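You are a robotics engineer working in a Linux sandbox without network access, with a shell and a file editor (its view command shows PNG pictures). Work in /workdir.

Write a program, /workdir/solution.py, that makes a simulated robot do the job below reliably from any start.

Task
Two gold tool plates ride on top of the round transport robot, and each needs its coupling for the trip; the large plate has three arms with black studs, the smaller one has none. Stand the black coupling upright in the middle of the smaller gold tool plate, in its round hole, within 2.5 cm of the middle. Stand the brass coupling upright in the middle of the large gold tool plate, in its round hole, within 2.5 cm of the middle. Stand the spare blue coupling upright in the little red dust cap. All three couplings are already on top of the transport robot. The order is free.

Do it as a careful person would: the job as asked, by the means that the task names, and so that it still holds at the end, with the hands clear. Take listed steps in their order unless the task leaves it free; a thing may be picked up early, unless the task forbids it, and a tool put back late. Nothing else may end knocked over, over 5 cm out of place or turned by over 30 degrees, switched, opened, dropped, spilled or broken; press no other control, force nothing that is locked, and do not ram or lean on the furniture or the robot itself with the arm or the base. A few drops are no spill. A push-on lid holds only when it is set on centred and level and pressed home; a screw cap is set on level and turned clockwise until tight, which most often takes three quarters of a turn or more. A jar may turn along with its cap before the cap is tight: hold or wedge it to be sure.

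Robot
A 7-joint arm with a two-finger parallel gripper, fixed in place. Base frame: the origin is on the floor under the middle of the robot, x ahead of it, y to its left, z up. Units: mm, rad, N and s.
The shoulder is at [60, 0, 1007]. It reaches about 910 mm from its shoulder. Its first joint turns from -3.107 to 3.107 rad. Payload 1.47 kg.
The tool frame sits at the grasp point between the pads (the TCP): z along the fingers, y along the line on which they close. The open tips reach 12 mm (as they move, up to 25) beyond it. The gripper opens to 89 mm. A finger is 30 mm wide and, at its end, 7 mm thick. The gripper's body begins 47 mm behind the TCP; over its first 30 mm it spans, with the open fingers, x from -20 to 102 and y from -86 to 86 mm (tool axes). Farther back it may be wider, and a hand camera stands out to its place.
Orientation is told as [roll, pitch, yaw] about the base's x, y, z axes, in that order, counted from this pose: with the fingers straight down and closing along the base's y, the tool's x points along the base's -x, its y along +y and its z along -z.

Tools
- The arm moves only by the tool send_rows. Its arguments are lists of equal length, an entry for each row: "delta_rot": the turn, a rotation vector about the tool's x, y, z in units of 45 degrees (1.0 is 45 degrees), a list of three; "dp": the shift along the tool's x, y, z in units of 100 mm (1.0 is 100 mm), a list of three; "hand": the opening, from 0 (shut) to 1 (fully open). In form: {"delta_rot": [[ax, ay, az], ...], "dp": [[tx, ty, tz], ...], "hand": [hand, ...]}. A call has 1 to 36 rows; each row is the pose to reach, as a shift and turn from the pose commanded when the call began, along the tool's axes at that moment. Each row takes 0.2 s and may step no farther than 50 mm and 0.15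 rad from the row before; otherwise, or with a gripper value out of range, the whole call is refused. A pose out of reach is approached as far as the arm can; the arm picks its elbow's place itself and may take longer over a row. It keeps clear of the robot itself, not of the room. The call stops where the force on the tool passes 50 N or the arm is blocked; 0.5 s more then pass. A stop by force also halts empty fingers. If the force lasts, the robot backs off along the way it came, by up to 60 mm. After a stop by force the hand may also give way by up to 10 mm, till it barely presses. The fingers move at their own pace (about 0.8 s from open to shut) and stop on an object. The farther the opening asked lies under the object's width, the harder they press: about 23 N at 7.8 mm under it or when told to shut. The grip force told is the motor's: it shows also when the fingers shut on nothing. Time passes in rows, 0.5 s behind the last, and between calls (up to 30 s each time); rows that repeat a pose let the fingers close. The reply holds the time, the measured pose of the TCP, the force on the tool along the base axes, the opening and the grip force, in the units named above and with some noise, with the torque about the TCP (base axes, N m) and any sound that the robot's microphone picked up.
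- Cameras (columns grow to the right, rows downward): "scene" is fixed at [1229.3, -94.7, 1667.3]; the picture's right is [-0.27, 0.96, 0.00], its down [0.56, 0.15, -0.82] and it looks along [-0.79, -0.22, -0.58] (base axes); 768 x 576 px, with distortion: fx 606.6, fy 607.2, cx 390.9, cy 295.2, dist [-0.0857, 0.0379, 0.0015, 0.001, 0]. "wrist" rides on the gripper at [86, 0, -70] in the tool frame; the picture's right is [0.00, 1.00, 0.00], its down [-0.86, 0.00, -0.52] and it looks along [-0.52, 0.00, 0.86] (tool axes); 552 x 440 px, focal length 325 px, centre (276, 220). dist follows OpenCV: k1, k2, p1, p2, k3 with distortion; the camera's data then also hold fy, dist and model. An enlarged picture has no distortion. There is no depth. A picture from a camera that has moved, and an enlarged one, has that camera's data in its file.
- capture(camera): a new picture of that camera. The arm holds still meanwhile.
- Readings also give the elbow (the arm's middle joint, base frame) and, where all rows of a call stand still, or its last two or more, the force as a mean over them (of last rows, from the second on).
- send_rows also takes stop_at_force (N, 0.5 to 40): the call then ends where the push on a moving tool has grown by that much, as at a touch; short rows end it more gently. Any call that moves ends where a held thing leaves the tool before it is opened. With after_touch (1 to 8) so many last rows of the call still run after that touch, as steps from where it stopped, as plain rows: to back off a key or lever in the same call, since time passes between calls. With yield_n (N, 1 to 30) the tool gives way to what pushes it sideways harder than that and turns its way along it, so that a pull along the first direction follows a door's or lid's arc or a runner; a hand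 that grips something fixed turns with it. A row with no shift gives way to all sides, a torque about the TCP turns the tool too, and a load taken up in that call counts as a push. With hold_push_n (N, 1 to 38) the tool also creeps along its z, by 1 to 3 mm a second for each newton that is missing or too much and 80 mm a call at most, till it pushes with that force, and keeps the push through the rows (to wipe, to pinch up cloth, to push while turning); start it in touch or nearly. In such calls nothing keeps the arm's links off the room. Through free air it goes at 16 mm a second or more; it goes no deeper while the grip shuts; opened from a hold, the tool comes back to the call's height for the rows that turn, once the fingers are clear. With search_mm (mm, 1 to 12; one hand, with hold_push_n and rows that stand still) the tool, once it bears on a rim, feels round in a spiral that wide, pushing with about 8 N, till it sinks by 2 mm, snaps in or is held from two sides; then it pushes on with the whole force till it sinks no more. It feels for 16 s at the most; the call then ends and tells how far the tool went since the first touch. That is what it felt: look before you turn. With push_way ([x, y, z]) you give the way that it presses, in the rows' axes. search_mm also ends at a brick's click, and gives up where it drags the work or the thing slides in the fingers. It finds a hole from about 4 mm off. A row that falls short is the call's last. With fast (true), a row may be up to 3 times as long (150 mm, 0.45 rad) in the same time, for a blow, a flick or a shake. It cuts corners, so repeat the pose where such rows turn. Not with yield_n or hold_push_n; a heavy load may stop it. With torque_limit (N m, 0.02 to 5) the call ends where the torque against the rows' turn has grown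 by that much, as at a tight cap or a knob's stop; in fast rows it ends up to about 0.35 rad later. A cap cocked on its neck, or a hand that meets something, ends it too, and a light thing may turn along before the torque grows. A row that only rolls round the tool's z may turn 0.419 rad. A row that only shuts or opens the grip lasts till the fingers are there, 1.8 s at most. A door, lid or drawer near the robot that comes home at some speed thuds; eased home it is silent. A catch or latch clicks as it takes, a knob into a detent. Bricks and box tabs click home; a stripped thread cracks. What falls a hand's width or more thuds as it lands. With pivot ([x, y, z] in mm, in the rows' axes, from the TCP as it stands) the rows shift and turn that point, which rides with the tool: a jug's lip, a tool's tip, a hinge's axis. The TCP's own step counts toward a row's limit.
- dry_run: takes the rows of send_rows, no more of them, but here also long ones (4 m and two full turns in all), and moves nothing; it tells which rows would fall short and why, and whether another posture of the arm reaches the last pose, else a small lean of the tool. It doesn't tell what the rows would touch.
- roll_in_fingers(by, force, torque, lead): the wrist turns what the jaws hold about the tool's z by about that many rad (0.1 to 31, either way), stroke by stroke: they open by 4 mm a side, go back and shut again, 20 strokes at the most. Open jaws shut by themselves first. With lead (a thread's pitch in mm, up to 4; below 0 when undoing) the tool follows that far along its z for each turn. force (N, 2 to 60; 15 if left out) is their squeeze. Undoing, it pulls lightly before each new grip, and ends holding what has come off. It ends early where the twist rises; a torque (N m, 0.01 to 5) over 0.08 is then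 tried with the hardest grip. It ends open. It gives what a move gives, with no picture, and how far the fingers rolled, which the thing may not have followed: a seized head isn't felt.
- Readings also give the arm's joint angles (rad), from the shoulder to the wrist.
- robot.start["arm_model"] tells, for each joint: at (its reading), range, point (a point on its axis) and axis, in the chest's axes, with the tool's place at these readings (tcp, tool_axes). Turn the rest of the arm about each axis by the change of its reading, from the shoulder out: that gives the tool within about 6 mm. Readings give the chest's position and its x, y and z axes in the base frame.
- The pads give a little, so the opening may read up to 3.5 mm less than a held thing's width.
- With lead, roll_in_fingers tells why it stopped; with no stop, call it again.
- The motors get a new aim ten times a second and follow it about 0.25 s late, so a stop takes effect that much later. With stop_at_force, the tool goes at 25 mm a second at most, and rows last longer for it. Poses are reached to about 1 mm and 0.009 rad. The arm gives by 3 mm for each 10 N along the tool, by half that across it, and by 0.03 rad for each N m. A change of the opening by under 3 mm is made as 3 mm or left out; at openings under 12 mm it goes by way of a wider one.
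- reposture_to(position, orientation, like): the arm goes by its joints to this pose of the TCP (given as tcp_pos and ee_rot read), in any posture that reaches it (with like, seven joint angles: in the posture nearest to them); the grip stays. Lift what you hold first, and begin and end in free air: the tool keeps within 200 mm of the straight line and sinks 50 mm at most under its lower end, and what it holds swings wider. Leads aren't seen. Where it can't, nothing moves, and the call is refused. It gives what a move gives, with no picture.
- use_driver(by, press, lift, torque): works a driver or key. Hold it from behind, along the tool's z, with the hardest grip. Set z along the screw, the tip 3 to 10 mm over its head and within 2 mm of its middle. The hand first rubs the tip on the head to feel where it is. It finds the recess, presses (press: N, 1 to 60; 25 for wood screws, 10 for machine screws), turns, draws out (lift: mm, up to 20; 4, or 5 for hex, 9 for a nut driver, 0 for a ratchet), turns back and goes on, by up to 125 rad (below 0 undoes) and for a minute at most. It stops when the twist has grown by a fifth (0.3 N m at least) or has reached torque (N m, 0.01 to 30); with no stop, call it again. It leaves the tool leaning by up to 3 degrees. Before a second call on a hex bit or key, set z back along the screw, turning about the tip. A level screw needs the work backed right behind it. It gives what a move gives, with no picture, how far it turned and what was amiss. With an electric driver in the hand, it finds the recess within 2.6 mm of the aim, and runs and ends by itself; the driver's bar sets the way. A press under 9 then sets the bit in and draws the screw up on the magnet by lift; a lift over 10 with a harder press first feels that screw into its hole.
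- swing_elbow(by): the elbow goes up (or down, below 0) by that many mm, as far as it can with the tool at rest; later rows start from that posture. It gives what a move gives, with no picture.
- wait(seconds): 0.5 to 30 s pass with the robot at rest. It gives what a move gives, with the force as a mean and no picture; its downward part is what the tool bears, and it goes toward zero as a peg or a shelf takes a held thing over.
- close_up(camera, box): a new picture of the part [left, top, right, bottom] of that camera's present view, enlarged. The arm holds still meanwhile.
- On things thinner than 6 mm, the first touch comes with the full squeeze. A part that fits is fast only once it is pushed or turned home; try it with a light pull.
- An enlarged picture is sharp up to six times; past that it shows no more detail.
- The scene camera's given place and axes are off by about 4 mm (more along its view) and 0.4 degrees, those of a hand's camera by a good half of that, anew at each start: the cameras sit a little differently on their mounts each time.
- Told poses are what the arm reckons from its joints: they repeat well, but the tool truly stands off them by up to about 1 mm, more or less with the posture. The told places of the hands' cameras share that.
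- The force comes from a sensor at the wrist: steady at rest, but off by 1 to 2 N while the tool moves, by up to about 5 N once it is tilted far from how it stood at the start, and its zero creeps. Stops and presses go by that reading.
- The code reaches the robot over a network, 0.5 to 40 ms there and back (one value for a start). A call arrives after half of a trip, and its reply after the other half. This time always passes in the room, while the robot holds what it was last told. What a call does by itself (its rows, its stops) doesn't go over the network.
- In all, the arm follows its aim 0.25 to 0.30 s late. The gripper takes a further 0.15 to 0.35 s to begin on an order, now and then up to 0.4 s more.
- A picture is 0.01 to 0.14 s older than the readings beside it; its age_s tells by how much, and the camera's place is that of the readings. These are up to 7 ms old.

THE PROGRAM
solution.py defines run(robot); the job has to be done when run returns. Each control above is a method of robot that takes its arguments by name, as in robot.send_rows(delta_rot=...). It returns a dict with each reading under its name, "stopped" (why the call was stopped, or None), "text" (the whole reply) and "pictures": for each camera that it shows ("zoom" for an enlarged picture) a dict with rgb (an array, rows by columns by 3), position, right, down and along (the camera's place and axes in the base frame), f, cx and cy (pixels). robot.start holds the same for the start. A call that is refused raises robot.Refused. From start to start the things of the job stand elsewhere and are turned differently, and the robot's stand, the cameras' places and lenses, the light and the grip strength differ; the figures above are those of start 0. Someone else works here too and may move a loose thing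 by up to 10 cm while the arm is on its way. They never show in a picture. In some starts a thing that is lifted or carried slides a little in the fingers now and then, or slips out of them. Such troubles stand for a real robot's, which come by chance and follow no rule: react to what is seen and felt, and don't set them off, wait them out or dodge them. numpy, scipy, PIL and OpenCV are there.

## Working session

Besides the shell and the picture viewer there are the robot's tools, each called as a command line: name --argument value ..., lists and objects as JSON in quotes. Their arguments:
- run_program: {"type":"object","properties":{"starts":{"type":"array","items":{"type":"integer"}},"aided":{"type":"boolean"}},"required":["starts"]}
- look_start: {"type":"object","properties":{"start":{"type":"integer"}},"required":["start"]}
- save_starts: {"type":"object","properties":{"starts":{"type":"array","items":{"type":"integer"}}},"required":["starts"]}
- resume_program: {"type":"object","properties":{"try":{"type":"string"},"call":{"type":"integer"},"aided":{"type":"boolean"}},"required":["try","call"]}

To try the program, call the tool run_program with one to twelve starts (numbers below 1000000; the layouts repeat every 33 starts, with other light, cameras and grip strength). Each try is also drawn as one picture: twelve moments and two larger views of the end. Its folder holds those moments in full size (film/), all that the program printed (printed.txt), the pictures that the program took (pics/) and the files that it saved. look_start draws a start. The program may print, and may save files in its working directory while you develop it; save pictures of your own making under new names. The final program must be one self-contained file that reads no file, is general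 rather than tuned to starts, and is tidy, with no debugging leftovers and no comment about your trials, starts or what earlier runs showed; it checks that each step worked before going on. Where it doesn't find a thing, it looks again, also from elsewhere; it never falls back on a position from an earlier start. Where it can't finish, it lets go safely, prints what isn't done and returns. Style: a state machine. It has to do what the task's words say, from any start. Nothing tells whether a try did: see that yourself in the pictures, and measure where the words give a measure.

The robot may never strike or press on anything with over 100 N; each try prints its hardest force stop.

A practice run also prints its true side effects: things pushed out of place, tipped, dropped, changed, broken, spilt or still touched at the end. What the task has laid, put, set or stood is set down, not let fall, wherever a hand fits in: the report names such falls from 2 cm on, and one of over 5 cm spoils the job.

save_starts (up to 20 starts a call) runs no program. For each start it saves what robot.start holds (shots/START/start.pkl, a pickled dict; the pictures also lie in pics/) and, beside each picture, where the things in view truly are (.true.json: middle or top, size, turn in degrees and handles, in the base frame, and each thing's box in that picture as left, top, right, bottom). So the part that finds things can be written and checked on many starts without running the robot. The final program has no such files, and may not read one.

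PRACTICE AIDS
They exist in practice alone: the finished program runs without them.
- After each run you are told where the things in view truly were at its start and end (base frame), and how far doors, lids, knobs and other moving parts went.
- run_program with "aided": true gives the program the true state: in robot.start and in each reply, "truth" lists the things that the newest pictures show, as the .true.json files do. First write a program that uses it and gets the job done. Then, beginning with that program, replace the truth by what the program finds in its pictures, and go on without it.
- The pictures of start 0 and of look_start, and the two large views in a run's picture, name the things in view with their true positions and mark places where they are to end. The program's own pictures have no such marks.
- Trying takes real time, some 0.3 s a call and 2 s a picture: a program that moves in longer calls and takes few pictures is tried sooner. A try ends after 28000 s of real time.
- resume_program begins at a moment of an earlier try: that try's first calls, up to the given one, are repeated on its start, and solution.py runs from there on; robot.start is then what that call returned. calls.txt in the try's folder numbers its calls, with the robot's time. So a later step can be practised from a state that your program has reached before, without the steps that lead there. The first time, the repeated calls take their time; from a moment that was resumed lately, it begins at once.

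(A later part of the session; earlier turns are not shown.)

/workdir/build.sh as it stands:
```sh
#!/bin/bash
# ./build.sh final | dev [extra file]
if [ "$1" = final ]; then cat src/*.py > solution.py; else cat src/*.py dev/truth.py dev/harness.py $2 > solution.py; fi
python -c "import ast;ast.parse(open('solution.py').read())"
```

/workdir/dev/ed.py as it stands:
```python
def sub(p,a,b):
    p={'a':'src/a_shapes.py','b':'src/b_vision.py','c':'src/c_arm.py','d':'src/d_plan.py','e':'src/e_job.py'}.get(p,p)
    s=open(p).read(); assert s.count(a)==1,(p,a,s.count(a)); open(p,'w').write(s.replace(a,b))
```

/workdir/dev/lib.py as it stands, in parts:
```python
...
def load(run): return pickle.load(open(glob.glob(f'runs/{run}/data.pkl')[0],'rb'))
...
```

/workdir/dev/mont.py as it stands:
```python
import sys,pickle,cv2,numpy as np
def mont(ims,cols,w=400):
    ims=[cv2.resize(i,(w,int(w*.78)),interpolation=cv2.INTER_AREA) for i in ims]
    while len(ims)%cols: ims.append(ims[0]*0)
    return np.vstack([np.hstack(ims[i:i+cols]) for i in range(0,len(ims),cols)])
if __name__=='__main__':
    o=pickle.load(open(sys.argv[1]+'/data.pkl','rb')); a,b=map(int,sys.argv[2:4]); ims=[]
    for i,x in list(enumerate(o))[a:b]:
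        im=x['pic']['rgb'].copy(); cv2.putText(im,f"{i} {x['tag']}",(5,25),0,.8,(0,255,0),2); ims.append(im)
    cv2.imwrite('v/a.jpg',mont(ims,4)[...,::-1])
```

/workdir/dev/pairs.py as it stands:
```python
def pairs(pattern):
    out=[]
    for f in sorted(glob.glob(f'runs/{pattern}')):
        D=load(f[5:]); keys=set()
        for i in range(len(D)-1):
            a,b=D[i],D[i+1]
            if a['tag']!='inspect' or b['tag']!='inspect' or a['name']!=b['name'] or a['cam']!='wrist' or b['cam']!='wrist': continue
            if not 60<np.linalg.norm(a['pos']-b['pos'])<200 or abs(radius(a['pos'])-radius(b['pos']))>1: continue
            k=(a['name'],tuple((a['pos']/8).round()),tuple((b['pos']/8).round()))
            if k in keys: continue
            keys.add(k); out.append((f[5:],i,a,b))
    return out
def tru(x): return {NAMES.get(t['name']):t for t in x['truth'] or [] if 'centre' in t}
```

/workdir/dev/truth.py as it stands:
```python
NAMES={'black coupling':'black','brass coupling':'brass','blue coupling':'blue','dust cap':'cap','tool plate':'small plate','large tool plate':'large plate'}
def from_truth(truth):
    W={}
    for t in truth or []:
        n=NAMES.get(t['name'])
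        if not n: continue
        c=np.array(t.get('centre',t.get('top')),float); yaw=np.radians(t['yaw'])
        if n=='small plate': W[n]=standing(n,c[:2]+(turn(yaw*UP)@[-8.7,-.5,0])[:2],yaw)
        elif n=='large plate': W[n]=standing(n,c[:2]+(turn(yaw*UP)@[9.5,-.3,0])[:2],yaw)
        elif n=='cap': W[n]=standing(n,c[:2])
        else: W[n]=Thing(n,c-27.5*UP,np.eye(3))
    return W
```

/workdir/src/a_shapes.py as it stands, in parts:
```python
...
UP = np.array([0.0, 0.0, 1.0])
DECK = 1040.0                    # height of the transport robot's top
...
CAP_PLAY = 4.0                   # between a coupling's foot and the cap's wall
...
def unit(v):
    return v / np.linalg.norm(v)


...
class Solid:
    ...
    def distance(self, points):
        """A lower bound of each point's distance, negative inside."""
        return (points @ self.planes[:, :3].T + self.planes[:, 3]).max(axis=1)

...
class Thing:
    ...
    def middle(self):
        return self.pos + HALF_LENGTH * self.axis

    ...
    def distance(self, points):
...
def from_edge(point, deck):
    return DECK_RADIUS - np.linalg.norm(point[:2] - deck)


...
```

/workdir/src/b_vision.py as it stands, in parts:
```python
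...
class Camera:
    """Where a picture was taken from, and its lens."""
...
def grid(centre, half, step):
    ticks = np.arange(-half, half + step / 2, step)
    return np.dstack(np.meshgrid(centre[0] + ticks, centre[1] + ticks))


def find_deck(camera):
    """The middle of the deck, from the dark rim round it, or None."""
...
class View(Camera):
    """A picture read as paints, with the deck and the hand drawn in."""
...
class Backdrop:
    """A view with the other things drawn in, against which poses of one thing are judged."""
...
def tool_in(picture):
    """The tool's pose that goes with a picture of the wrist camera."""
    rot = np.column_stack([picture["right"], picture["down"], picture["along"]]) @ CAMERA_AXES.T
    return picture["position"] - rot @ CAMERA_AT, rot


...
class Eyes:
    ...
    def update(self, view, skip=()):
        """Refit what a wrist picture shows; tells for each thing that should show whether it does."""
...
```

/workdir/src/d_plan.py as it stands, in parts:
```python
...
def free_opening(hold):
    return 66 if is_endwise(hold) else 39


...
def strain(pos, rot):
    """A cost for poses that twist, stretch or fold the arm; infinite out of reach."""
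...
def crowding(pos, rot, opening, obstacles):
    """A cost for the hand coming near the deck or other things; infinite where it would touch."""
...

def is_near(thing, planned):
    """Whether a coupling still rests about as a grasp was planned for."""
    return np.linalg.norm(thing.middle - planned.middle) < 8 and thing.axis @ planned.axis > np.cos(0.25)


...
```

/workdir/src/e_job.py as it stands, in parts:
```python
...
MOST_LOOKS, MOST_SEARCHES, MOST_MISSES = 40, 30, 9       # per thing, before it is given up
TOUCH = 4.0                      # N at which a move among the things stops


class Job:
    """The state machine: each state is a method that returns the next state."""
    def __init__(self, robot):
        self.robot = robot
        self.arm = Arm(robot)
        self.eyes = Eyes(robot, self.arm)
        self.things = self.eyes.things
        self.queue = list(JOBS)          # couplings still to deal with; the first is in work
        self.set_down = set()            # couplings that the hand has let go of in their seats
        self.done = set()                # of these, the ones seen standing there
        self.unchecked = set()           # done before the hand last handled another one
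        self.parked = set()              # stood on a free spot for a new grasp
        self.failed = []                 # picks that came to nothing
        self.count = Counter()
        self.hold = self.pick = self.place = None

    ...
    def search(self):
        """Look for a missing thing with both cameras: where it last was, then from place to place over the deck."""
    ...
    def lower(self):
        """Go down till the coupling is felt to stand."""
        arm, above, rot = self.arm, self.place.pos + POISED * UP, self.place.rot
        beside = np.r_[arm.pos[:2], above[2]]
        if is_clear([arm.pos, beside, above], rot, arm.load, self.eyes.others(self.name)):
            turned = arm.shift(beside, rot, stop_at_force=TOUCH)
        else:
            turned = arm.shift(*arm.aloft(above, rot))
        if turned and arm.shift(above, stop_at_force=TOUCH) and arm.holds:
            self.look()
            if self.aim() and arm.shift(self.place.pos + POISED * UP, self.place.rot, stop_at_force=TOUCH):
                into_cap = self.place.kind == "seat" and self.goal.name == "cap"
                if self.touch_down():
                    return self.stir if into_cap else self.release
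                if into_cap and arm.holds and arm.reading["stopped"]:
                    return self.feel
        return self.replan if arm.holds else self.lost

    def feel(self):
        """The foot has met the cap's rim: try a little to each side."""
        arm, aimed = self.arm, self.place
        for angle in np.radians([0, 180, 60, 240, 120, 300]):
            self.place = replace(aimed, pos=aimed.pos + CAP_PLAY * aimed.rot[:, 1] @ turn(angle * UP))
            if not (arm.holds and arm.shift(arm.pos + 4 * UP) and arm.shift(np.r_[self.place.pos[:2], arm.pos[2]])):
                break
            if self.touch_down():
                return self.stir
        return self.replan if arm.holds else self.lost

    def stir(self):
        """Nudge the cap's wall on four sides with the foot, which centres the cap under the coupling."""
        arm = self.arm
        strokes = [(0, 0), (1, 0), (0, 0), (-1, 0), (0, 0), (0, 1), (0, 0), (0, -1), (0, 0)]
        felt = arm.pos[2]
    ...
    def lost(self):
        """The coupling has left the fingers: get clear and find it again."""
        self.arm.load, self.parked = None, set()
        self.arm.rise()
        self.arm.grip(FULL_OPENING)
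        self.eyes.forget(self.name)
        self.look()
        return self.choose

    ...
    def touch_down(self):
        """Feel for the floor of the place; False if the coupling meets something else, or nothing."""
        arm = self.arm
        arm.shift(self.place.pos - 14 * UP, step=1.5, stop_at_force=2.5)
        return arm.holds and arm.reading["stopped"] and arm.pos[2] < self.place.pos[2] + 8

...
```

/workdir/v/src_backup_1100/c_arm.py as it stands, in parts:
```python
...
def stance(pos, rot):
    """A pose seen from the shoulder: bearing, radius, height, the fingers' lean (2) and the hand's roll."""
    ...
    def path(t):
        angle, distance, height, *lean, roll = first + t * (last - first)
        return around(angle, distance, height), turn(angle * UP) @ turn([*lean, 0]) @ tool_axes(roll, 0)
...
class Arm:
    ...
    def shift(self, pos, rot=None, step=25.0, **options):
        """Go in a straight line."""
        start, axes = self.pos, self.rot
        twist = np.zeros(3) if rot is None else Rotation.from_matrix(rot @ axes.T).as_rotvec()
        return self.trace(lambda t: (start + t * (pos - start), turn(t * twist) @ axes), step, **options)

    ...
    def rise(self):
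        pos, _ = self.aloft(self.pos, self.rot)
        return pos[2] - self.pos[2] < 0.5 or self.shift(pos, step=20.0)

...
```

run_program --starts '[100,101,102,103,104,105,106,107,108,109,110,111]'

```text
start 100: the program ran to its end; ended at 154 s after 107 calls; force stops 0; side effects: none; picture: runs/022_start100/film.png
truly, at the start (base frame, mm): black coupling middle [354.0, 414.0, 1067.0], turned 60.0 degrees; tool plate middle [608.0, 558.0, 1070.0], turned -112.0 degrees; brass coupling middle [717.0, 91.0, 1067.0], turned -176.0 degrees; large tool plate middle [733.0, 300.0, 1070.0], turned 160.0 degrees; blue coupling middle [509.0, 89.0, 1067.0], turned 148.0 degrees; dust cap top [493.0, 244.0, 1044.0], turned -93.0 degrees; dust cap middle [493.0, 244.0, 1049.0], turned -93.0 degrees; transport robot stop button middle [196.0, 401.0, 975.0], slid to 0.0 (shut 0.0, open 8.0)
truly, at the end (base frame, mm): black coupling middle [610.0, 564.0, 1075.0], turned 51.0 degrees; tool plate middle [608.0, 558.0, 1070.0], turned -112.0 degrees; brass coupling middle [725.0, 302.0, 1075.0], turned -130.0 degrees; large tool plate middle [733.0, 300.0, 1070.0], turned 160.0 degrees; blue coupling middle [493.0, 244.0, 1073.0], turned 158.0 degrees; dust cap top [493.0, 244.0, 1044.0], turned -93.0 degrees; dust cap middle [493.0, 244.0, 1049.0], turned -93.0 degrees; transport robot stop button middle [196.0, 401.0, 975.0], slid to 0.0 (shut 0.0, open 8.0)
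truly, parts that move: transport robot stop button slides from 0 (shut) to 8 (open) mm: 0 at the start, 0 to 0 on the way, 0 at the end; transport robot power switch turns from 0 (shut) to 90 (open) degrees: 90 at the start, 90 to 90 on the way, 90 at the end
All three couplings stand in their places.

start 101: the program ran to its end; ended at 142 s after 97 calls; force stops 0; side effects: none; picture: runs/022_start101/film.png
truly, at the start (base frame, mm): black coupling middle [469.0, -230.0, 1067.0], turned 39.0 degrees; tool plate middle [808.0, -199.0, 1070.0], turned 57.0 degrees; brass coupling middle [461.0, -429.0, 1067.0], turned -132.0 degrees; large tool plate middle [643.0, -577.0, 1070.0], turned 123.0 degrees; blue coupling middle [468.0, -154.0, 1067.0], turned -176.0 degrees; dust cap top [474.0, -309.0, 1044.0], turned 116.0 degrees; dust cap middle [474.0, -309.0, 1049.0], turned 116.0 degrees
truly, at the end (base frame, mm): black coupling middle [803.0, -206.0, 1075.0], turned 54.0 degrees; tool plate middle [808.0, -199.0, 1070.0], turned 57.0 degrees; brass coupling middle [638.0, -567.0, 1075.0], turned -143.0 degrees; large tool plate middle [643.0, -577.0, 1070.0], turned 123.0 degrees; blue coupling middle [475.0, -309.0, 1073.0], turned 168.0 degrees; dust cap top [474.0, -309.0, 1044.0], turned 116.0 degrees; dust cap middle [474.0, -309.0, 1049.0], turned 116.0 degrees
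truly, parts that move: transport robot power switch turns from 0 (shut) to 90 (open) degrees: 90 at the start, 90 to 90 on the way, 90 at the end; transport robot stop button slides from 0 (shut) to 8 (open) mm: 0 at the start, 0 to 0 on the way, 0 at the end; load booking button slides from 0 (shut) to 4 (open) mm: -0 at the start, -0 to -0 on the way, -0 at the end
All three couplings stand in their places.

start 102: the program ran to its end; ended at 149 s after 102 calls; force stops 0; side effects: none; picture: runs/022_start102/film.png
truly, at the start (base frame, mm): black coupling middle [409.0, 317.0, 1067.0], turned 131.0 degrees; tool plate middle [680.0, 509.0, 1070.0], turned -56.0 degrees; brass coupling middle [547.0, 106.0, 1067.0], turned -12.0 degrees; large tool plate middle [800.0, 136.0, 1070.0], turned -101.0 degrees; blue coupling middle [516.0, 277.0, 1067.0], turned -44.0 degrees; dust cap top [602.0, 411.0, 1044.0], turned -24.0 degrees
truly, at the end (base frame, mm): black coupling middle [675.0, 516.0, 1075.0], turned 106.0 degrees; tool plate middle [680.0, 509.0, 1070.0], turned -56.0 degrees; brass coupling middle [798.0, 128.0, 1075.0], turned -18.0 degrees; large tool plate middle [800.0, 136.0, 1070.0], turned -101.0 degrees; blue coupling middle [602.0, 410.0, 1073.0], turned -38.0 degrees; dust cap top [602.0, 410.0, 1044.0], turned -24.0 degrees; dust cap middle [602.0, 410.0, 1049.0], turned -24.0 degrees
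truly, parts that move: transport robot stop button slides from 0 (shut) to 8 (open) mm: 0 at the start, 0 to 0 on the way, 0 at the end; transport robot power switch turns from 0 (shut) to 90 (open) degrees: 90 at the start, 90 to 90 on the way, 90 at the end
All three couplings stand in their places.

start 103: the program ran to its end; ended at 328 s after 217 calls; force stops 0; side effects: dust cap was pushed out of place; picture: runs/022_start103/film.png
truly, at the start (base frame, mm): black coupling middle [295.0, -574.0, 1067.0], turned -114.0 degrees; tool plate middle [466.0, -646.0, 1070.0], turned 148.0 degrees; brass coupling middle [297.0, -426.0, 1067.0], turned -67.0 degrees; large tool plate middle [145.0, -751.0, 1070.0], turned -75.0 degrees; blue coupling middle [252.0, -536.0, 1067.0], turned 124.0 degrees; dust cap top [174.0, -502.0, 1044.0], turned -152.0 degrees; dust cap middle [174.0, -502.0, 1049.0], turned -152.0 degrees; transport robot stop button middle [533.0, -458.0, 975.0], slid to 0.0 (shut 0.0, open 8.0)
truly, at the end (base frame, mm): black coupling middle [472.0, -650.0, 1075.0], turned -115.0 degrees; tool plate middle [466.0, -646.0, 1070.0], turned 148.0 degrees; brass coupling middle [147.0, -759.0, 1075.0], turned -87.0 degrees; large tool plate middle [145.0, -751.0, 1070.0], turned -75.0 degrees; blue coupling middle [79.0, -491.0, 1073.0], turned 101.0 degrees; dust cap top [79.0, -491.0, 1044.0], turned -162.0 degrees; dust cap middle [79.0, -491.0, 1049.0], turned -162.0 degrees
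truly, parts that move: transport robot stop button slides from 0 (shut) to 8 (open) mm: 0 at the start, 0 to 0 on the way, 0 at the end; transport robot power switch turns from 0 (shut) to 90 (open) degrees: 90 at the start, 90 to 90 on the way, 90 at the end; load booking button slides from 0 (shut) to 4 (open) mm: -0 at the start, -0 to -0 on the way, -0 at the end
All three couplings stand in their places.

start 104: the program ran to its end; ended at 157 s after 104 calls; force stops 0; side effects: none; picture: runs/022_start104/film.png
truly, at the start (base frame, mm): black coupling middle [226.0, -554.0, 1067.0], turned 73.0 degrees; tool plate middle [545.0, -607.0, 1070.0], turned -107.0 degrees; brass coupling middle [129.0, -412.0, 1067.0], turned 45.0 degrees; large tool plate middle [279.0, -814.0, 1070.0], turned -153.0 degrees; blue coupling middle [293.0, -439.0, 1067.0], turned -91.0 degrees; dust cap top [298.0, -313.0, 1044.0], turned 45.0 degrees; dust cap middle [298.0, -313.0, 1049.0], turned 45.0 degrees
truly, at the end (base frame, mm): black coupling middle [547.0, -600.0, 1075.0], turned 105.0 degrees; tool plate middle [545.0, -607.0, 1070.0], turned -107.0 degrees; brass coupling middle [271.0, -818.0, 1075.0], turned 45.0 degrees; large tool plate middle [279.0, -814.0, 1070.0], turned -153.0 degrees; blue coupling middle [298.0, -313.0, 1073.0], turned -82.0 degrees; dust cap top [298.0, -313.0, 1044.0], turned 45.0 degrees; dust cap middle [298.0, -313.0, 1049.0], turned 45.0 degrees
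truly, parts that move: transport robot stop button slides from 0 (shut) to 8 (open) mm: 0 at the start, 0 to 0 on the way, 0 at the end; transport robot power switch turns from 0 (shut) to 90 (open) degrees: 90 at the start, 90 to 90 on the way, 90 at the end
All three couplings stand in their places.

start 105: the program ran to its end; ended at 150 s after 104 calls; force stops 0; side effects: none; picture: runs/022_start105/film.png
truly, at the start (base frame, mm): black coupling middle [239.0, -364.0, 1067.0], turned 56.0 degrees; tool plate middle [409.0, -682.0, 1070.0], turned 114.0 degrees; brass coupling middle [53.0, -510.0, 1067.0], turned -112.0 degrees; large tool plate middle [114.0, -833.0, 1070.0], turned -17.0 degrees; blue coupling middle [203.0, -494.0, 1067.0], turned 130.0 degrees; dust cap top [257.0, -608.0, 1044.0], turned -44.0 degrees; dust cap middle [257.0, -608.0, 1049.0], turned -44.0 degrees
truly, at the end (base frame, mm): black coupling middle [413.0, -688.0, 1075.0], turned 42.0 degrees; tool plate middle [409.0, -682.0, 1070.0], turned 114.0 degrees; brass coupling middle [123.0, -833.0, 1075.0], turned -111.0 degrees; large tool plate middle [114.0, -833.0, 1070.0], turned -17.0 degrees; blue coupling middle [258.0, -608.0, 1073.0], turned 131.0 degrees; dust cap top [258.0, -608.0, 1044.0], turned -44.0 degrees; dust cap middle [258.0, -608.0, 1049.0], turned -44.0 degrees
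truly, parts that move: transport robot stop button slides from 0 (shut) to 8 (open) mm: 0 at the start, 0 to 0 on the way, 0 at the end; transport robot power switch turns from 0 (shut) to 90 (open) degrees: 90 at the start, 90 to 90 on the way, 90 at the end; load booking button slides from 0 (shut) to 4 (open) mm: -0 at the start, -0 to -0 on the way, -0 at the end
All three couplings stand in their places.

start 106: the program ran to its end; ended at 144 s after 100 calls; force stops 0; side effects: none; picture: runs/022_start106/film.png
truly, at the start (base frame, mm): black coupling middle [127.0, -614.0, 1067.0], turned -43.0 degrees; tool plate middle [347.0, -655.0, 1070.0], turned 22.0 degrees; brass coupling middle [159.0, -653.0, 1067.0], turned -168.0 degrees; large tool plate middle [42.0, -806.0, 1070.0], turned 25.0 degrees; blue coupling middle [72.0, -557.0, 1067.0], turned 17.0 degrees; dust cap top [246.0, -426.0, 1044.0], turned -21.0 degrees; dust cap middle [246.0, -426.0, 1049.0], turned -21.0 degrees
truly, at the end (base frame, mm): black coupling middle [339.0, -658.0, 1075.0], turned -41.0 degrees; tool plate middle [347.0, -655.0, 1070.0], turned 22.0 degrees; brass coupling middle [49.0, -802.0, 1075.0], turned -157.0 degrees; large tool plate middle [42.0, -806.0, 1070.0], turned 25.0 degrees; blue coupling middle [247.0, -429.0, 1073.0], turned 39.0 degrees; dust cap top [247.0, -428.0, 1044.0], turned -21.0 degrees; dust cap middle [247.0, -428.0, 1049.0], turned -21.0 degrees
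truly, parts that move: transport robot stop button slides from 0 (shut) to 8 (open) mm: 0 at the start, 0 to 0 on the way, 0 at the end
All three couplings stand in their places.

start 107: the program ran to its end; ended at 153 s after 103 calls; force stops 0; side effects: none; picture: runs/022_start107/film.png
truly, at the start (base frame, mm): black coupling middle [566.0, -189.0, 1067.0], turned 82.0 degrees; tool plate middle [766.0, -131.0, 1070.0], turned -10.0 degrees; brass coupling middle [414.0, -50.0, 1067.0], turned -10.0 degrees; large tool plate middle [775.0, -385.0, 1070.0], turned 162.0 degrees; blue coupling middle [498.0, -147.0, 1067.0], turned -148.0 degrees; dust cap top [586.0, -113.0, 1044.0], turned -161.0 degrees; dust cap middle [586.0, -113.0, 1049.0], turned -161.0 degrees
truly, at the end (base frame, mm): black coupling middle [758.0, -130.0, 1075.0], turned 82.0 degrees; tool plate middle [766.0, -131.0, 1070.0], turned -10.0 degrees; brass coupling middle [766.0, -382.0, 1075.0], turned 15.0 degrees; large tool plate middle [775.0, -385.0, 1070.0], turned 162.0 degrees; blue coupling middle [586.0, -113.0, 1073.0], turned -142.0 degrees; dust cap top [586.0, -113.0, 1044.0], turned -161.0 degrees; dust cap middle [586.0, -113.0, 1049.0], turned -161.0 degrees
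truly, parts that move: transport robot stop button slides from 0 (shut) to 8 (open) mm: 0 at the start, 0 to 0 on the way, 0 at the end
All three couplings stand in their places.

start 108: the program ran to its end; ended at 148 s after 99 calls; force stops 0; side effects: none; picture: runs/022_start108/film.png
truly, at the start (base frame, mm): black coupling middle [625.0, 48.0, 1067.0], turned 160.0 degrees; tool plate middle [770.0, 285.0, 1070.0], turned -42.0 degrees; brass coupling middle [531.0, 107.0, 1067.0], turned -65.0 degrees; large tool plate middle [697.0, -98.0, 1070.0], turned 59.0 degrees; blue coupling middle [421.0, 161.0, 1067.0], turned 112.0 degrees; dust cap top [412.0, 90.0, 1044.0], turned 154.0 degrees; dust cap middle [412.0, 90.0, 1049.0], turned 154.0 degrees
truly, at the end (base frame, mm): black coupling middle [764.0, 290.0, 1075.0], turned -177.0 degrees; tool plate middle [770.0, 285.0, 1070.0], turned -42.0 degrees; brass coupling middle [703.0, -90.0, 1075.0], turned -95.0 degrees; large tool plate middle [697.0, -98.0, 1070.0], turned 59.0 degrees; blue coupling middle [413.0, 89.0, 1073.0], turned 102.0 degrees; dust cap top [412.0, 90.0, 1044.0], turned 155.0 degrees; dust cap middle [412.0, 90.0, 1049.0], turned 155.0 degrees
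truly, parts that move: transport robot power switch turns from 0 (shut) to 90 (open) degrees: 90 at the start, 90 to 90 on the way, 90 at the end; load booking button slides from 0 (shut) to 4 (open) mm: -0 at the start, -0 to -0 on the way, -0 at the end; transport robot stop button slides from 0 (shut) to 8 (open) mm: 0 at the start, 0 to 0 on the way, 0 at the end
All three couplings stand in their places.

start 109: the program ran to its end; ended at 316 s after 195 calls; force stops 0; side effects: none; picture: runs/022_start109/film.png
truly, at the start (base frame, mm): black coupling middle [537.0, -162.0, 1067.0], turned -108.0 degrees; tool plate middle [773.0, -47.0, 1070.0], turned -92.0 degrees; brass coupling middle [542.0, -240.0, 1067.0], turned -49.0 degrees; large tool plate middle [726.0, -475.0, 1070.0], turned 52.0 degrees; blue coupling middle [432.0, -300.0, 1067.0], turned 73.0 degrees; dust cap top [466.0, -224.0, 1044.0], turned -102.0 degrees; dust cap middle [466.0, -224.0, 1049.0], turned -102.0 degrees
truly, at the end (base frame, mm): black coupling middle [773.0, -40.0, 1075.0], turned 154.0 degrees; tool plate middle [773.0, -47.0, 1070.0], turned -92.0 degrees; brass coupling middle [733.0, -470.0, 1075.0], turned -166.0 degrees; large tool plate middle [726.0, -475.0, 1070.0], turned 52.0 degrees; blue coupling middle [467.0, -225.0, 1073.0], turned 79.0 degrees; dust cap top [467.0, -225.0, 1044.0], turned -102.0 degrees; dust cap middle [467.0, -225.0, 1049.0], turned -102.0 degrees
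truly, parts that move: transport robot stop button slides from 0 (shut) to 8 (open) mm: 0 at the start, 0 to 0 on the way, 0 at the end; transport robot power switch turns from 0 (shut) to 90 (open) degrees: 90 at the start, 90 to 90 on the way, 90 at the end
All three couplings stand in their places.

start 110: the program ran to its end; ended at 152 s after 102 calls; force stops 0; side effects: none; picture: runs/022_start110/film.png
truly, at the start (base frame, mm): black coupling middle [429.0, -318.0, 1067.0], turned 148.0 degrees; tool plate middle [790.0, -96.0, 1070.0], turned 27.0 degrees; brass coupling middle [417.0, -428.0, 1067.0], turned 35.0 degrees; large tool plate middle [680.0, -491.0, 1070.0], turned 171.0 degrees; blue coupling middle [539.0, -342.0, 1067.0], turned 6.0 degrees; dust cap top [440.0, -50.0, 1044.0], turned -78.0 degrees; dust cap middle [440.0, -50.0, 1049.0], turned -78.0 degrees
truly, at the end (base frame, mm): black coupling middle [784.0, -100.0, 1075.0], turned 161.0 degrees; tool plate middle [790.0, -96.0, 1070.0], turned 27.0 degrees; brass coupling middle [670.0, -489.0, 1075.0], turned 36.0 degrees; large tool plate middle [680.0, -491.0, 1070.0], turned 171.0 degrees; blue coupling middle [441.0, -50.0, 1073.0], turned 35.0 degrees; dust cap top [441.0, -50.0, 1044.0], turned -78.0 degrees; dust cap middle [441.0, -50.0, 1049.0], turned -78.0 degrees
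truly, parts that move: transport robot stop button slides from 0 (shut) to 8 (open) mm: 0 at the start, 0 to 0 on the way, 0 at the end; transport robot power switch turns from 0 (shut) to 90 (open) degrees: 90 at the start, 90 to 90 on the way, 90 at the end; load booking button slides from 0 (shut) to 4 (open) mm: -0 at the start, -0 to -0 on the way, -0 at the end
All three couplings stand in their places.

start 111: the program ran to its end; ended at 157 s after 99 calls; force stops 0; side effects: none; picture: runs/022_start111/film.png
truly, at the start (base frame, mm): black coupling middle [537.0, -247.0, 1067.0], turned -15.0 degrees; tool plate middle [683.0, -235.0, 1070.0], turned -175.0 degrees; brass coupling middle [390.0, -191.0, 1067.0], turned -115.0 degrees; large tool plate middle [567.0, -495.0, 1070.0], turned 16.0 degrees; blue coupling middle [630.0, -115.0, 1067.0], turned -96.0 degrees; dust cap top [389.0, -395.0, 1044.0], turned 6.0 degrees; dust cap middle [389.0, -395.0, 1049.0], turned 6.0 degrees
truly, at the end (base frame, mm): black coupling middle [690.0, -234.0, 1075.0], turned -27.0 degrees; tool plate middle [683.0, -235.0, 1070.0], turned -175.0 degrees; brass coupling middle [574.0, -492.0, 1075.0], turned -123.0 degrees; large tool plate middle [567.0, -495.0, 1070.0], turned 16.0 degrees; blue coupling middle [390.0, -396.0, 1073.0], turned -134.0 degrees; dust cap top [390.0, -395.0, 1044.0], turned 6.0 degrees; dust cap middle [390.0, -395.0, 1049.0], turned 6.0 degrees
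truly, parts that move: transport robot power switch turns from 0 (shut) to 90 (open) degrees: 90 at the start, 90 to 90 on the way, 90 at the end; load booking button slides from 0 (shut) to 4 (open) mm: -0 at the start, -0 to -0 on the way, -0 at the end; transport robot stop button slides from 0 (shut) to 8 (open) mm: 0 at the start, 0 to 0 on the way, 0 at the end
All three couplings stand in their places.
```

View /workdir/runs/022_start103/film.png

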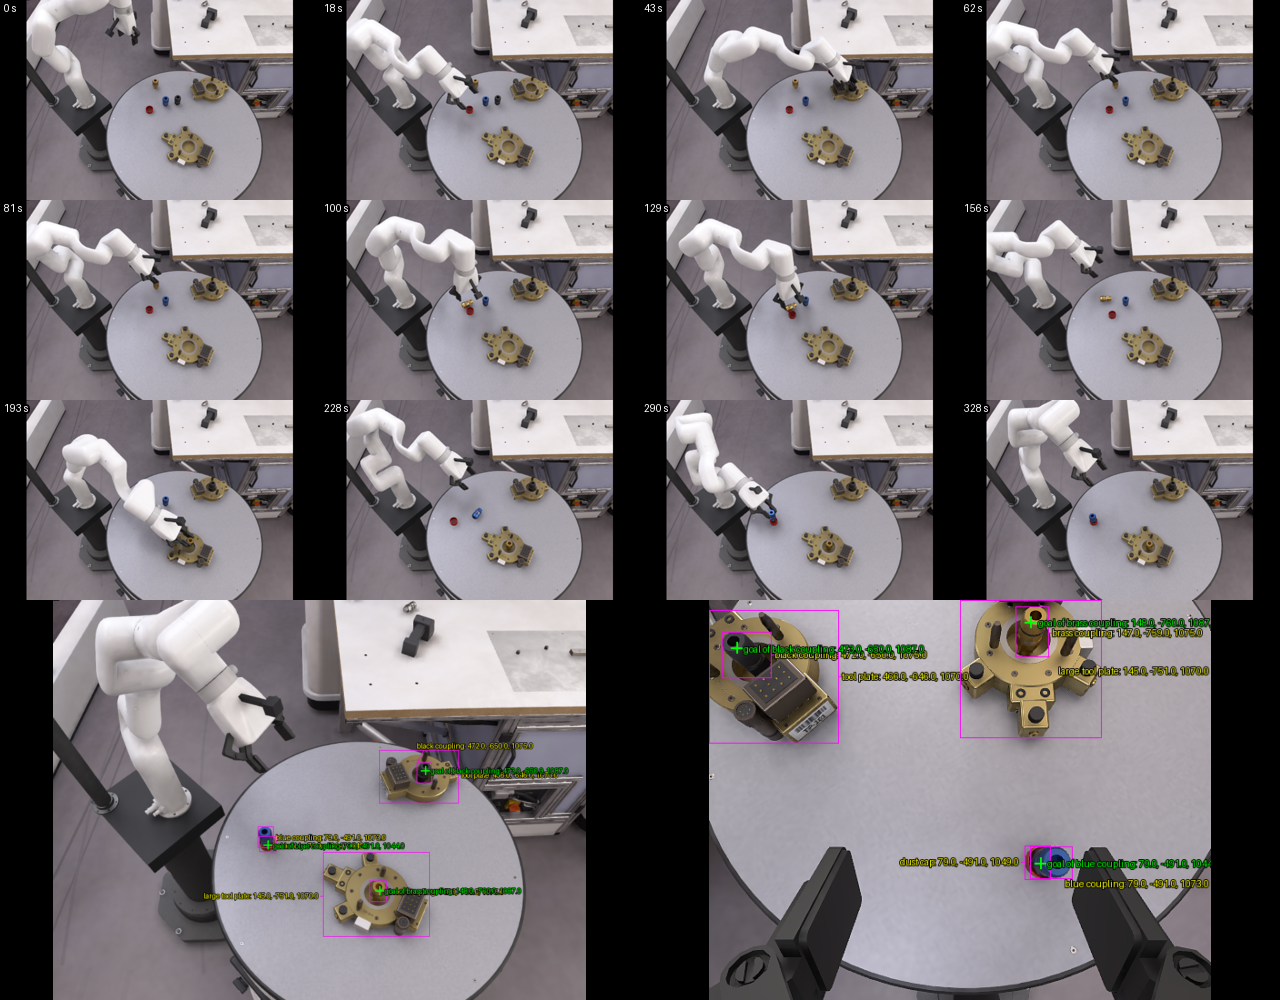

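```bash
cd /workdir && head -3 runs/022_start103/calls.txt; cat runs/022_start103/pics/005_wrist.json; cat > /tmp/a.py <<'E'
exec(open('dev/lib.py').read())
import re
run=sys.argv[1]; T={int(l.split()[0]):l.split()[1] for l in open(f'runs/{run}/calls.txt') if l[0].isdigit()}
def pic(f):
    j=json.load(open(f[:-4]+'.json')); p={k:np.array(v) if isinstance(v,list) else v for k,v in j.items()}; p['rgb']=cv2.imread(f)[...,::-1].copy(); return p
deck=find_deck(Camera(pic(f'runs/{run}/pics/000_scene.png')))
for f in sorted(glob.glob(f'runs/{run}/pics/*_wrist.png'))[1:]:
    p=pic(f); pos,rot=tool_in(p); v=View(p,deck); b=Backdrop(v,[]); k=int(f.split('/')[-1][:3])
    out={n:search(n,b,[]) for n in ('cap','blue')}
    print(k,T.get(k),pos.round(),np.degrees(stance(pos,rot)[3:]).round(),{n:(t.middle.round().astype(int).tolist(),round(np.degrees(t.lean))) for n,t in out.items() if t})
E
python /tmp/a.py 022_start103
```

```text
1 5.6 s send_rows
2 8.4 s send_rows
3 9.6 s swing_elbow
7 13.6 [ 166. -459. 1275.] [  0. -43.   0.] {'cap': ([171, -503, 1068], 0), 'blue': ([248, -537, 1068], 0)}
9 15.3 [ 261. -357. 1150.] [  0. -39.   0.] {'cap': ([174, -501, 1068], 0), 'blue': ([250, -535, 1068], 0)}
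11 17.7 [ 338. -443. 1151.] [ -0. -47.   0.] {'cap': ([176, -503, 1068], 0), 'blue': ([253, -537, 1068], 0)}
14 24.1 [ 171. -510. 1150.] [  0. -47.   0.] {'cap': ([171, -505, 1068], 0), 'blue': ([247, -539, 1068], 0)}
16 26.5 [ 291. -569. 1178.] [  8. -44.  10.] {'blue': ([252, -541, 1068], 0)}
19 28.8 [ 292. -571. 1138.] [  8. -44.  10.] {'blue': ([251, -540, 1068], 0)}
21 32.4 [ 292. -570. 1097.] [  8. -44.  10.] {'blue': ([251, -540, 1068], 0)}
27 42.7 [ 359. -686. 1186.] [ -1. -45.  -1.] {'blue': ([358, -686, 1054], 87)}
31 47.0 [ 470. -646. 1133.] [ -8. -44. -10.] {'blue': ([465, -646, 1054], 87)}
38 55.6 [ 481. -496. 1149.] [ -1. -55.  -0.] {'blue': ([398, -547, 1054], 87)}
41 59.3 [ 329. -591. 1150.] [ -0. -55.   0.] {'blue': ([229, -619, 1054], 87)}
45 64.0 [ 177. -395. 1151.] [  0. -39.   0.] {'cap': ([172, -502, 1068], 0), 'blue': ([247, -536, 1068], 0)}
48 67.6 [ 333. -307. 1152.] [ -0. -39.  -0.] {'blue': ([235, -353, 1054], 87)}
50 69.6 [ 294. -424. 1178.] [  1. -40.  -0.] {'cap': ([175, -503, 1068], 0), 'blue': ([250, -537, 1068], 0)}
53 72.3 [ 295. -424. 1138.] [  0. -40.  -0.] {'cap': ([175, -503, 1068], 0), 'blue': ([251, -537, 1068], 0)}
55 74.4 [ 295. -423. 1099.] [  0. -40.  -0.] {'cap': ([175, -503, 1068], 0), 'blue': ([251, -537, 1068], 0)}
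61 83.1 [ 282. -464. 1160.] [  3. -40.   3.] {'cap': ([175, -504, 1068], 0), 'blue': ([251, -537, 1068], 0)}
64 87.4 [ 174. -399. 1150.] [ -0. -39.   0.] {'cap': ([171, -502, 1068], 0), 'blue': ([247, -535, 1068], 0)}
67 91.2 [ 331. -313. 1150.] [ -0. -39.  -0.] {'blue': ([232, -355, 1054], 87)}
69 93.3 [ 292. -430. 1179.] [  0. -40.  -0.] {'cap': ([175, -503, 1068], 0), 'blue': ([251, -537, 1068], 0)}
72 99.8 [ 293. -430. 1138.] [  0. -40.  -0.] {'cap': ([175, -503, 1068], 0), 'blue': ([251, -537, 1068], 0)}
74 102.2 [ 293. -430. 1098.] [ -0. -40.  -0.] {'cap': ([175, -503, 1068], 0), 'blue': ([251, -537, 1068], 0)}
80 109.2 [ 277. -476. 1178.] [  3. -40.   4.] {'blue': ([251, -537, 1068], 0)}
82 112.9 [ 252. -364. 1150.] [ -0. -39.  -0.] {'cap': ([170, -509, 1068], 0), 'blue': ([249, -536, 1068], 0)}
86 118.0 [  80. -411. 1150.] [ -0. -39.   0.] {'cap': ([165, -509, 1068], 0), 'blue': ([245, -536, 1068], 0)}
89 121.0 [ 188. -474. 1146.] [ -2.   1. -27.] {'cap': ([168, -509, 1068], 0), 'blue': ([247, -535, 1068], 0)}
91 126.3 [ 189. -474. 1105.] [ -2.   1. -27.] {'cap': ([168, -509, 1068], 0), 'blue': ([247, -535, 1068], 0)}
93 128.7 [ 189. -474. 1066.] [ -2.   1. -27.] {'cap': ([169, -510, 1068], 0), 'blue': ([246, -536, 1068], 0)}
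101 140.5 [ 242. -434. 1146.] [ -0.  -0. -60.] {'blue': ([249, -532, 1068], 0)}
104 142.2 [ 251. -388. 1150.] [  0. -41.   0.] {'cap': ([163, -530, 1068], 0), 'blue': ([249, -536, 1068], 0)}
108 153.4 [  77. -432. 1150.] [  0. -41.   0.] {'cap': ([157, -531, 1068], 0), 'blue': ([246, -537, 1068], 0)}
110 154.2 [ 187. -497. 1146.] [ -7.  -8. -23.] {'cap': ([160, -531, 1068], 0), 'blue': ([247, -536, 1068], 0)}
113 157.3 [ 187. -498. 1105.] [ -7.  -8. -23.] {'cap': ([161, -532, 1068], 0), 'blue': ([247, -536, 1068], 0)}
115 171.9 [ 187. -498. 1066.] [ -7.  -8. -23.] {'cap': ([161, -532, 1068], 0), 'blue': ([246, -537, 1068], 0)}
121 180.2 [ 204. -448. 1146.] [  0.   0. -60.] {'cap': ([161, -528, 1068], 0), 'blue': ([248, -532, 1068], 0)}
124 188.6 [ 204. -448. 1094.] [  0.  -0. -60.] {'cap': ([160, -528, 1068], 0), 'blue': ([247, -533, 1068], 0)}
132 203.2 [  93. -395. 1150.] [ -0. -37.  -0.] {'cap': ([158, -530, 1068], 0), 'blue': ([245, -536, 1068], 0)}
136 207.9 [ 262. -339. 1150.] [ -0. -37.   0.] {'cap': ([162, -530, 1068], 0), 'blue': ([250, -535, 1068], 0)}
139 211.2 [ 187. -431. 1152.] [  11.  -19. -150.] {'cap': ([166, -527, 1068], 0), 'blue': ([253, -534, 1068], 0)}
141 212.2 [ 188. -430. 1112.] [  11.  -19. -150.] {'cap': ([166, -524, 1068], 0), 'blue': ([250, -532, 1068], 0)}
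143 215.5 [ 187. -431. 1073.] [  11.  -19. -150.] {'cap': ([164, -521, 1068], 0), 'blue': ([247, -529, 1068], 0)}
149 222.5 [ 164. -626. 1179.] [  8. -64.   7.] {'blue': ([110, -643, 1054], 87)}
153 228.1 [ 143. -742. 1128.] [ 11. -63.  10.] {'blue': ([88, -750, 1054], 87)}
160 238.8 [  44. -646. 1150.] [ -0. -54.  -0.] {'blue': ([-60, -627, 1054], 87)}
162 241.2 [ 223. -626. 1150.] [ -0. -54.  -0.] {'blue': ([303, -590, 1054], 87)}
165 244.9 [ 133. -473. 1151.] [ -0. -44.  -0.] {'cap': ([159, -533, 1068], 0), 'blue': ([246, -538, 1068], 0)}
168 249.9 [ 302. -413. 1152.] [  0. -44.   0.] {'cap': ([163, -532, 1068], 0), 'blue': ([251, -536, 1068], 0)}
171 255.2 [ 251. -536. 1177.] [  0. -10.  -0.] {'cap': ([162, -533, 1068], 0), 'blue': ([249, -537, 1068], 0)}
173 256.3 [ 252. -535. 1137.] [ -0. -10.  -0.] {'cap': ([163, -533, 1068], 0), 'blue': ([249, -538, 1068], 0)}
175 259.3 [ 251. -536. 1097.] [ -0. -10.   0.] {'cap': ([164, -534, 1068], 0), 'blue': ([249, -538, 1068], 0)}
180 268.6 [ 251. -536. 1176.] [ -0. -10.   0.] {'cap': ([80, -494, 1068], 0), 'blue': ([180, -547, 1054], 87)}
184 273.1 [ 248. -432. 1150.] [ -0. -43.  -0.] {'cap': ([80, -494, 1068], 0), 'blue': ([181, -546, 1054], 87)}
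187 281.8 [  74. -471. 1150.] [ -0. -44.   0.] {'cap': ([77, -494, 1068], 0), 'blue': ([176, -547, 1054], 87)}
189 284.9 [ 161. -551. 1152.] [ 17.   0. -89.] {'cap': ([81, -492, 1068], 0), 'blue': ([182, -544, 1054], 87)}
192 291.5 [ 162. -552. 1112.] [ 17.   0. -89.] {'cap': ([81, -492, 1068], 0), 'blue': ([180, -544, 1054], 87)}
194 297.3 [ 162. -551. 1072.] [ 17.   0. -89.] {'cap': ([78, -497, 1068], 0), 'blue': ([177, -544, 1054], 87)}
200 306.3 [ 177. -501. 1163.] [  2. -29. -57.] {'cap': ([80, -492, 1068], 0), 'blue': ([219, -530, 1054], 87)}
204 311.2 [ 108. -465. 1150.] [ -0. -43.   0.] {'cap': ([78, -494, 1068], 0), 'blue': ([217, -532, 1054], 87)}
207 314.4 [ 279. -412. 1150.] [ -0. -43.  -0.] {'blue': ([222, -531, 1054], 87)}
209 318.0 [ 243. -526. 1152.] [-17.   1.  86.] {'cap': ([83, -497, 1068], 0), 'blue': ([222, -534, 1054], 87)}
211 320.2 [ 242. -526. 1112.] [-17.   1.  86.] {'blue': ([224, -534, 1054], 87)}
214 323.0 [ 242. -526. 1072.] [-17.   1.  86.] {'blue': ([226, -533, 1054], 87)}
220 None [ 192. -436. 1175.] [-18. -68. -14.] {'cap': ([78, -494, 1068], 0), 'blue': ([181, -498, 1054], 87)}
224 None [  79. -477. 1123.] [ -0. -70.   0.] {'cap': ([77, -496, 1068], 0), 'blue': ([75, -509, 1068], 0)}
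228 None [  79. -478. 1100.] [ -0. -70.   0.] {'cap': ([76, -496, 1068], 0), 'blue': ([76, -499, 1068], 0)}
238 None [ -14. -409. 1151.] [  0. -40.   0.] {'cap': ([75, -492, 1068], 0), 'blue': ([77, -494, 1068], 0)}
241 None [ 164. -401. 1150.] [ -0. -39.   0.] {'cap': ([78, -493, 1068], 0), 'blue': ([76, -495, 1068], 0)}
244 None [ 329. -590. 1150.] [  0. -55.   0.] {'blue': ([231, -617, 1054], 87)}
246 None [ 480. -494. 1151.] [ -0. -55.  -0.] {'blue': ([396, -545, 1054], 87)}
249 None [ 223. -624. 1149.] [  0. -54.  -0.] {'blue': ([119, -634, 1054], 87)}
251 None [  45. -646. 1148.] [  0. -54.   0.] {'blue': ([-62, -627, 1054], 87)}cat: runs/022_start103/pics/005_wrist.json: No such file or directory
```

```bash
cd /workdir && cat > /tmp/a.py <<'E'
exec(open('dev/lib.py').read()); exec(open('dev/pairs.py').read())
import os
n=0
for f in sorted(glob.glob('runs/01[1-79]_*')+glob.glob('runs/02[01]_*')):
    if not os.path.exists(f+'/data.pkl'): continue
    D=load(f[5:]); last={}; lost=-9; n+=1; when={}
    for i,x in enumerate(D):
        T=tru(x)
        if x['tag']=='lost': lost=i
        for k in ('cap','small plate','large plate'):
            if k in T and k in last:
                d=np.linalg.norm((np.array(T[k]['centre'])-last[k]['centre'])[:2])
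                if d>6: print(f[5:],i,x['tag'],x['name'],k,round(d),'slip since last seen' if lost>when[k] else 'NO SLIP',lost,when[k])
            if k in T: when[k]=i
        last.update(T)
print(n)
E
python /tmp/a.py
```

```text
012_start1 39 lost blue cap 132 slip since last seen 39 38
012_start1 51 lost blue cap 21 slip since last seen 51 50
012_start1 87 lost blue cap 10 slip since last seen 87 86
012_start1 308 lost blue cap 41 slip since last seen 308 307
013_start0 15 stir blue cap 10 NO SLIP 6 14
013_start0 16 stir blue cap 7 NO SLIP 6 15
013_start0 17 stir blue cap 11 NO SLIP 6 16
013_start0 18 stir blue cap 10 NO SLIP 6 17
013_start0 19 stir blue cap 11 NO SLIP 6 18
013_start0 20 stir blue cap 6 NO SLIP 6 19
013_start0 21 stir blue cap 10 NO SLIP 6 20
013_start0 23 stir blue cap 9 NO SLIP 6 22
013_start0 24 stir blue cap 6 NO SLIP 6 23
013_start0 25 stir blue cap 10 NO SLIP 6 24
013_start12 9 stir blue cap 9 NO SLIP -9 8
013_start12 11 stir blue cap 10 NO SLIP -9 10
013_start12 12 stir blue cap 9 NO SLIP -9 11
013_start12 13 stir blue cap 10 NO SLIP -9 12
013_start12 14 stir blue cap 7 NO SLIP -9 13
013_start12 15 stir blue cap 9 NO SLIP -9 14
013_start12 17 stir blue cap 9 NO SLIP -9 16
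013_start12 18 stir blue cap 7 NO SLIP -9 17
013_start12 19 stir blue cap 10 NO SLIP -9 18
014_start0 6 lost black cap 10 slip since last seen 6 5
014_start7 13 approach brass large plate 33 NO SLIP -9 12
014_start7 14 approach brass large plate 61 NO SLIP -9 13
015_start12 26 inspect blue large plate 93 NO SLIP -9 25
017_start18 1 inspect black small plate 58 NO SLIP -9 0
017_start18 2 inspect black small plate 29 NO SLIP -9 1
017_start19 73 lost black large plate 15 slip since last seen 73 72
020_start32 28 lost blue cap 46 slip since last seen 28 27
020_start32 34 carry blue cap 84 NO SLIP 28 33
66
```

```bash
cd /workdir && python - <<'E'
exec(open('dev/ed.py').read())
sub('d','''def is_near(thing, planned):''','''def way_home(cap, home, place, load, obstacles):
    """The longest clear shift towards its old place for a cap with the held coupling in it, or None."""
    def is_free(shift):
        return (crowding(place.pos + shift, place.rot, free_opening(load), obstacles) < 10
                and all(o.distance(cap.corners + shift) > 3 for o in obstacles))

    ends = [np.r_[xy, DECK] for xy in grid(home, 40, 10).reshape(-1, 2)]
    for end in sorted(ends, key=lambda end: np.linalg.norm(end - home)):
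        way = end - cap.pos
        if np.linalg.norm(end - home) > np.linalg.norm(cap.pos - home) - 25:
            break
        if strain(place.pos + way, place.rot) < np.inf and all(is_free(t * way) for t in np.linspace(0.1, 1, 10)):
            return way
    return None


def is_near(thing, planned):''')
sub('d','"""The longest clear shift towards its old place for a cap with the held coupling in it, or None."""','"""The clear shift that brings a cap, with the held coupling in it, nearest to its old place; or None."""')
sub('e',"""                    return self.stir if into_cap else self.release
""","""                    return self.tow if into_cap else self.release
""")
sub('e',"""            if self.touch_down():
                return self.stir
        return self.replan if arm.holds else self.lost

    def stir(self):""","""            if self.touch_down():
                return self.tow
        return self.replan if arm.holds else self.lost

    def tow(self):
        \"\"\"If a falling coupling has knocked the cap away, slide it back with the foot that stands in it.\"\"\"
        arm, cap, start = self.arm, self.goal, self.arm.pos + 4 * UP
        others = [thing for thing in self.eyes.others(self.name) if thing is not cap]
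        way = None if self.cap_home is None else way_home(cap, self.cap_home, self.place, arm.load, others)
        if way is None:
            return self.stir
        if arm.shift(start) and arm.shift(start + way + CAP_PLAY * unit(way), stop_at_force=TOUCH):
            arm.shift(start + way)
        moved = np.r_[(arm.pos - start)[:2], 0]
        self.things["cap"] = replace(cap, pos=cap.pos + moved)
        self.place = replace(self.place, pos=self.place.pos + moved)
        if arm.holds and self.touch_down():
            return self.stir
        return self.replan if arm.holds else self.lost

    def stir(self):""")
sub('e',"""        self.arm.load, self.parked = None, set()
        self.arm.rise()
""","""        cap = self.things.get("cap")
        if self.cap_home is None and cap and np.linalg.norm((cap.pos - self.arm.pos)[:2]) < BOUNCE:
            self.cap_home = cap.pos
        self.arm.load, self.parked = None, set()
        self.arm.rise()
""")
sub('e',"""        self.count = Counter()
""","""        self.cap_home = None             # where the cap stood before a coupling fell near it
        self.count = Counter()
""")
sub('e',"""TOUCH = 4.0                      # N at which a move among the things stops
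""","""TOUCH = 4.0                      # N at which a move among the things stops
BOUNCE = 250.0                   # how far away a falling coupling may strike something
""")
E
cat > dev/x_tow.py <<'E'


def prepare(spy,job):
    """Practice: pretend the cap stood elsewhere, and tow it there."""
    rng=np.random.default_rng(int(abs(spy.start['tcp_pos'][0]*10+spy.start['tcp_pos'][1]*7)))
    job.queue=['blue']
    def tow():
        cap=job.things['cap']
        if job.cap_home is None:
            while 1:
                a=rng.uniform(0,7); h=cap.pos+rng.uniform(60,140)*np.array([np.cos(a),np.sin(a),0])
                if from_edge(h,job.eyes.deck)>50 and all(o.distance(h[None]+5*UP)>30 for o in job.eyes.others('blue')): break
            job.cap_home=h
        spy.p('      TOW',cap.pos.round(),'to',job.cap_home.round()); s=Job.tow(job); spy.p('      now',job.things['cap'].pos.round())
        return s
    job.tow=tow
    return job.begin
E
./build.sh dev dev/x_tow.py
```

```text
(no output)
```

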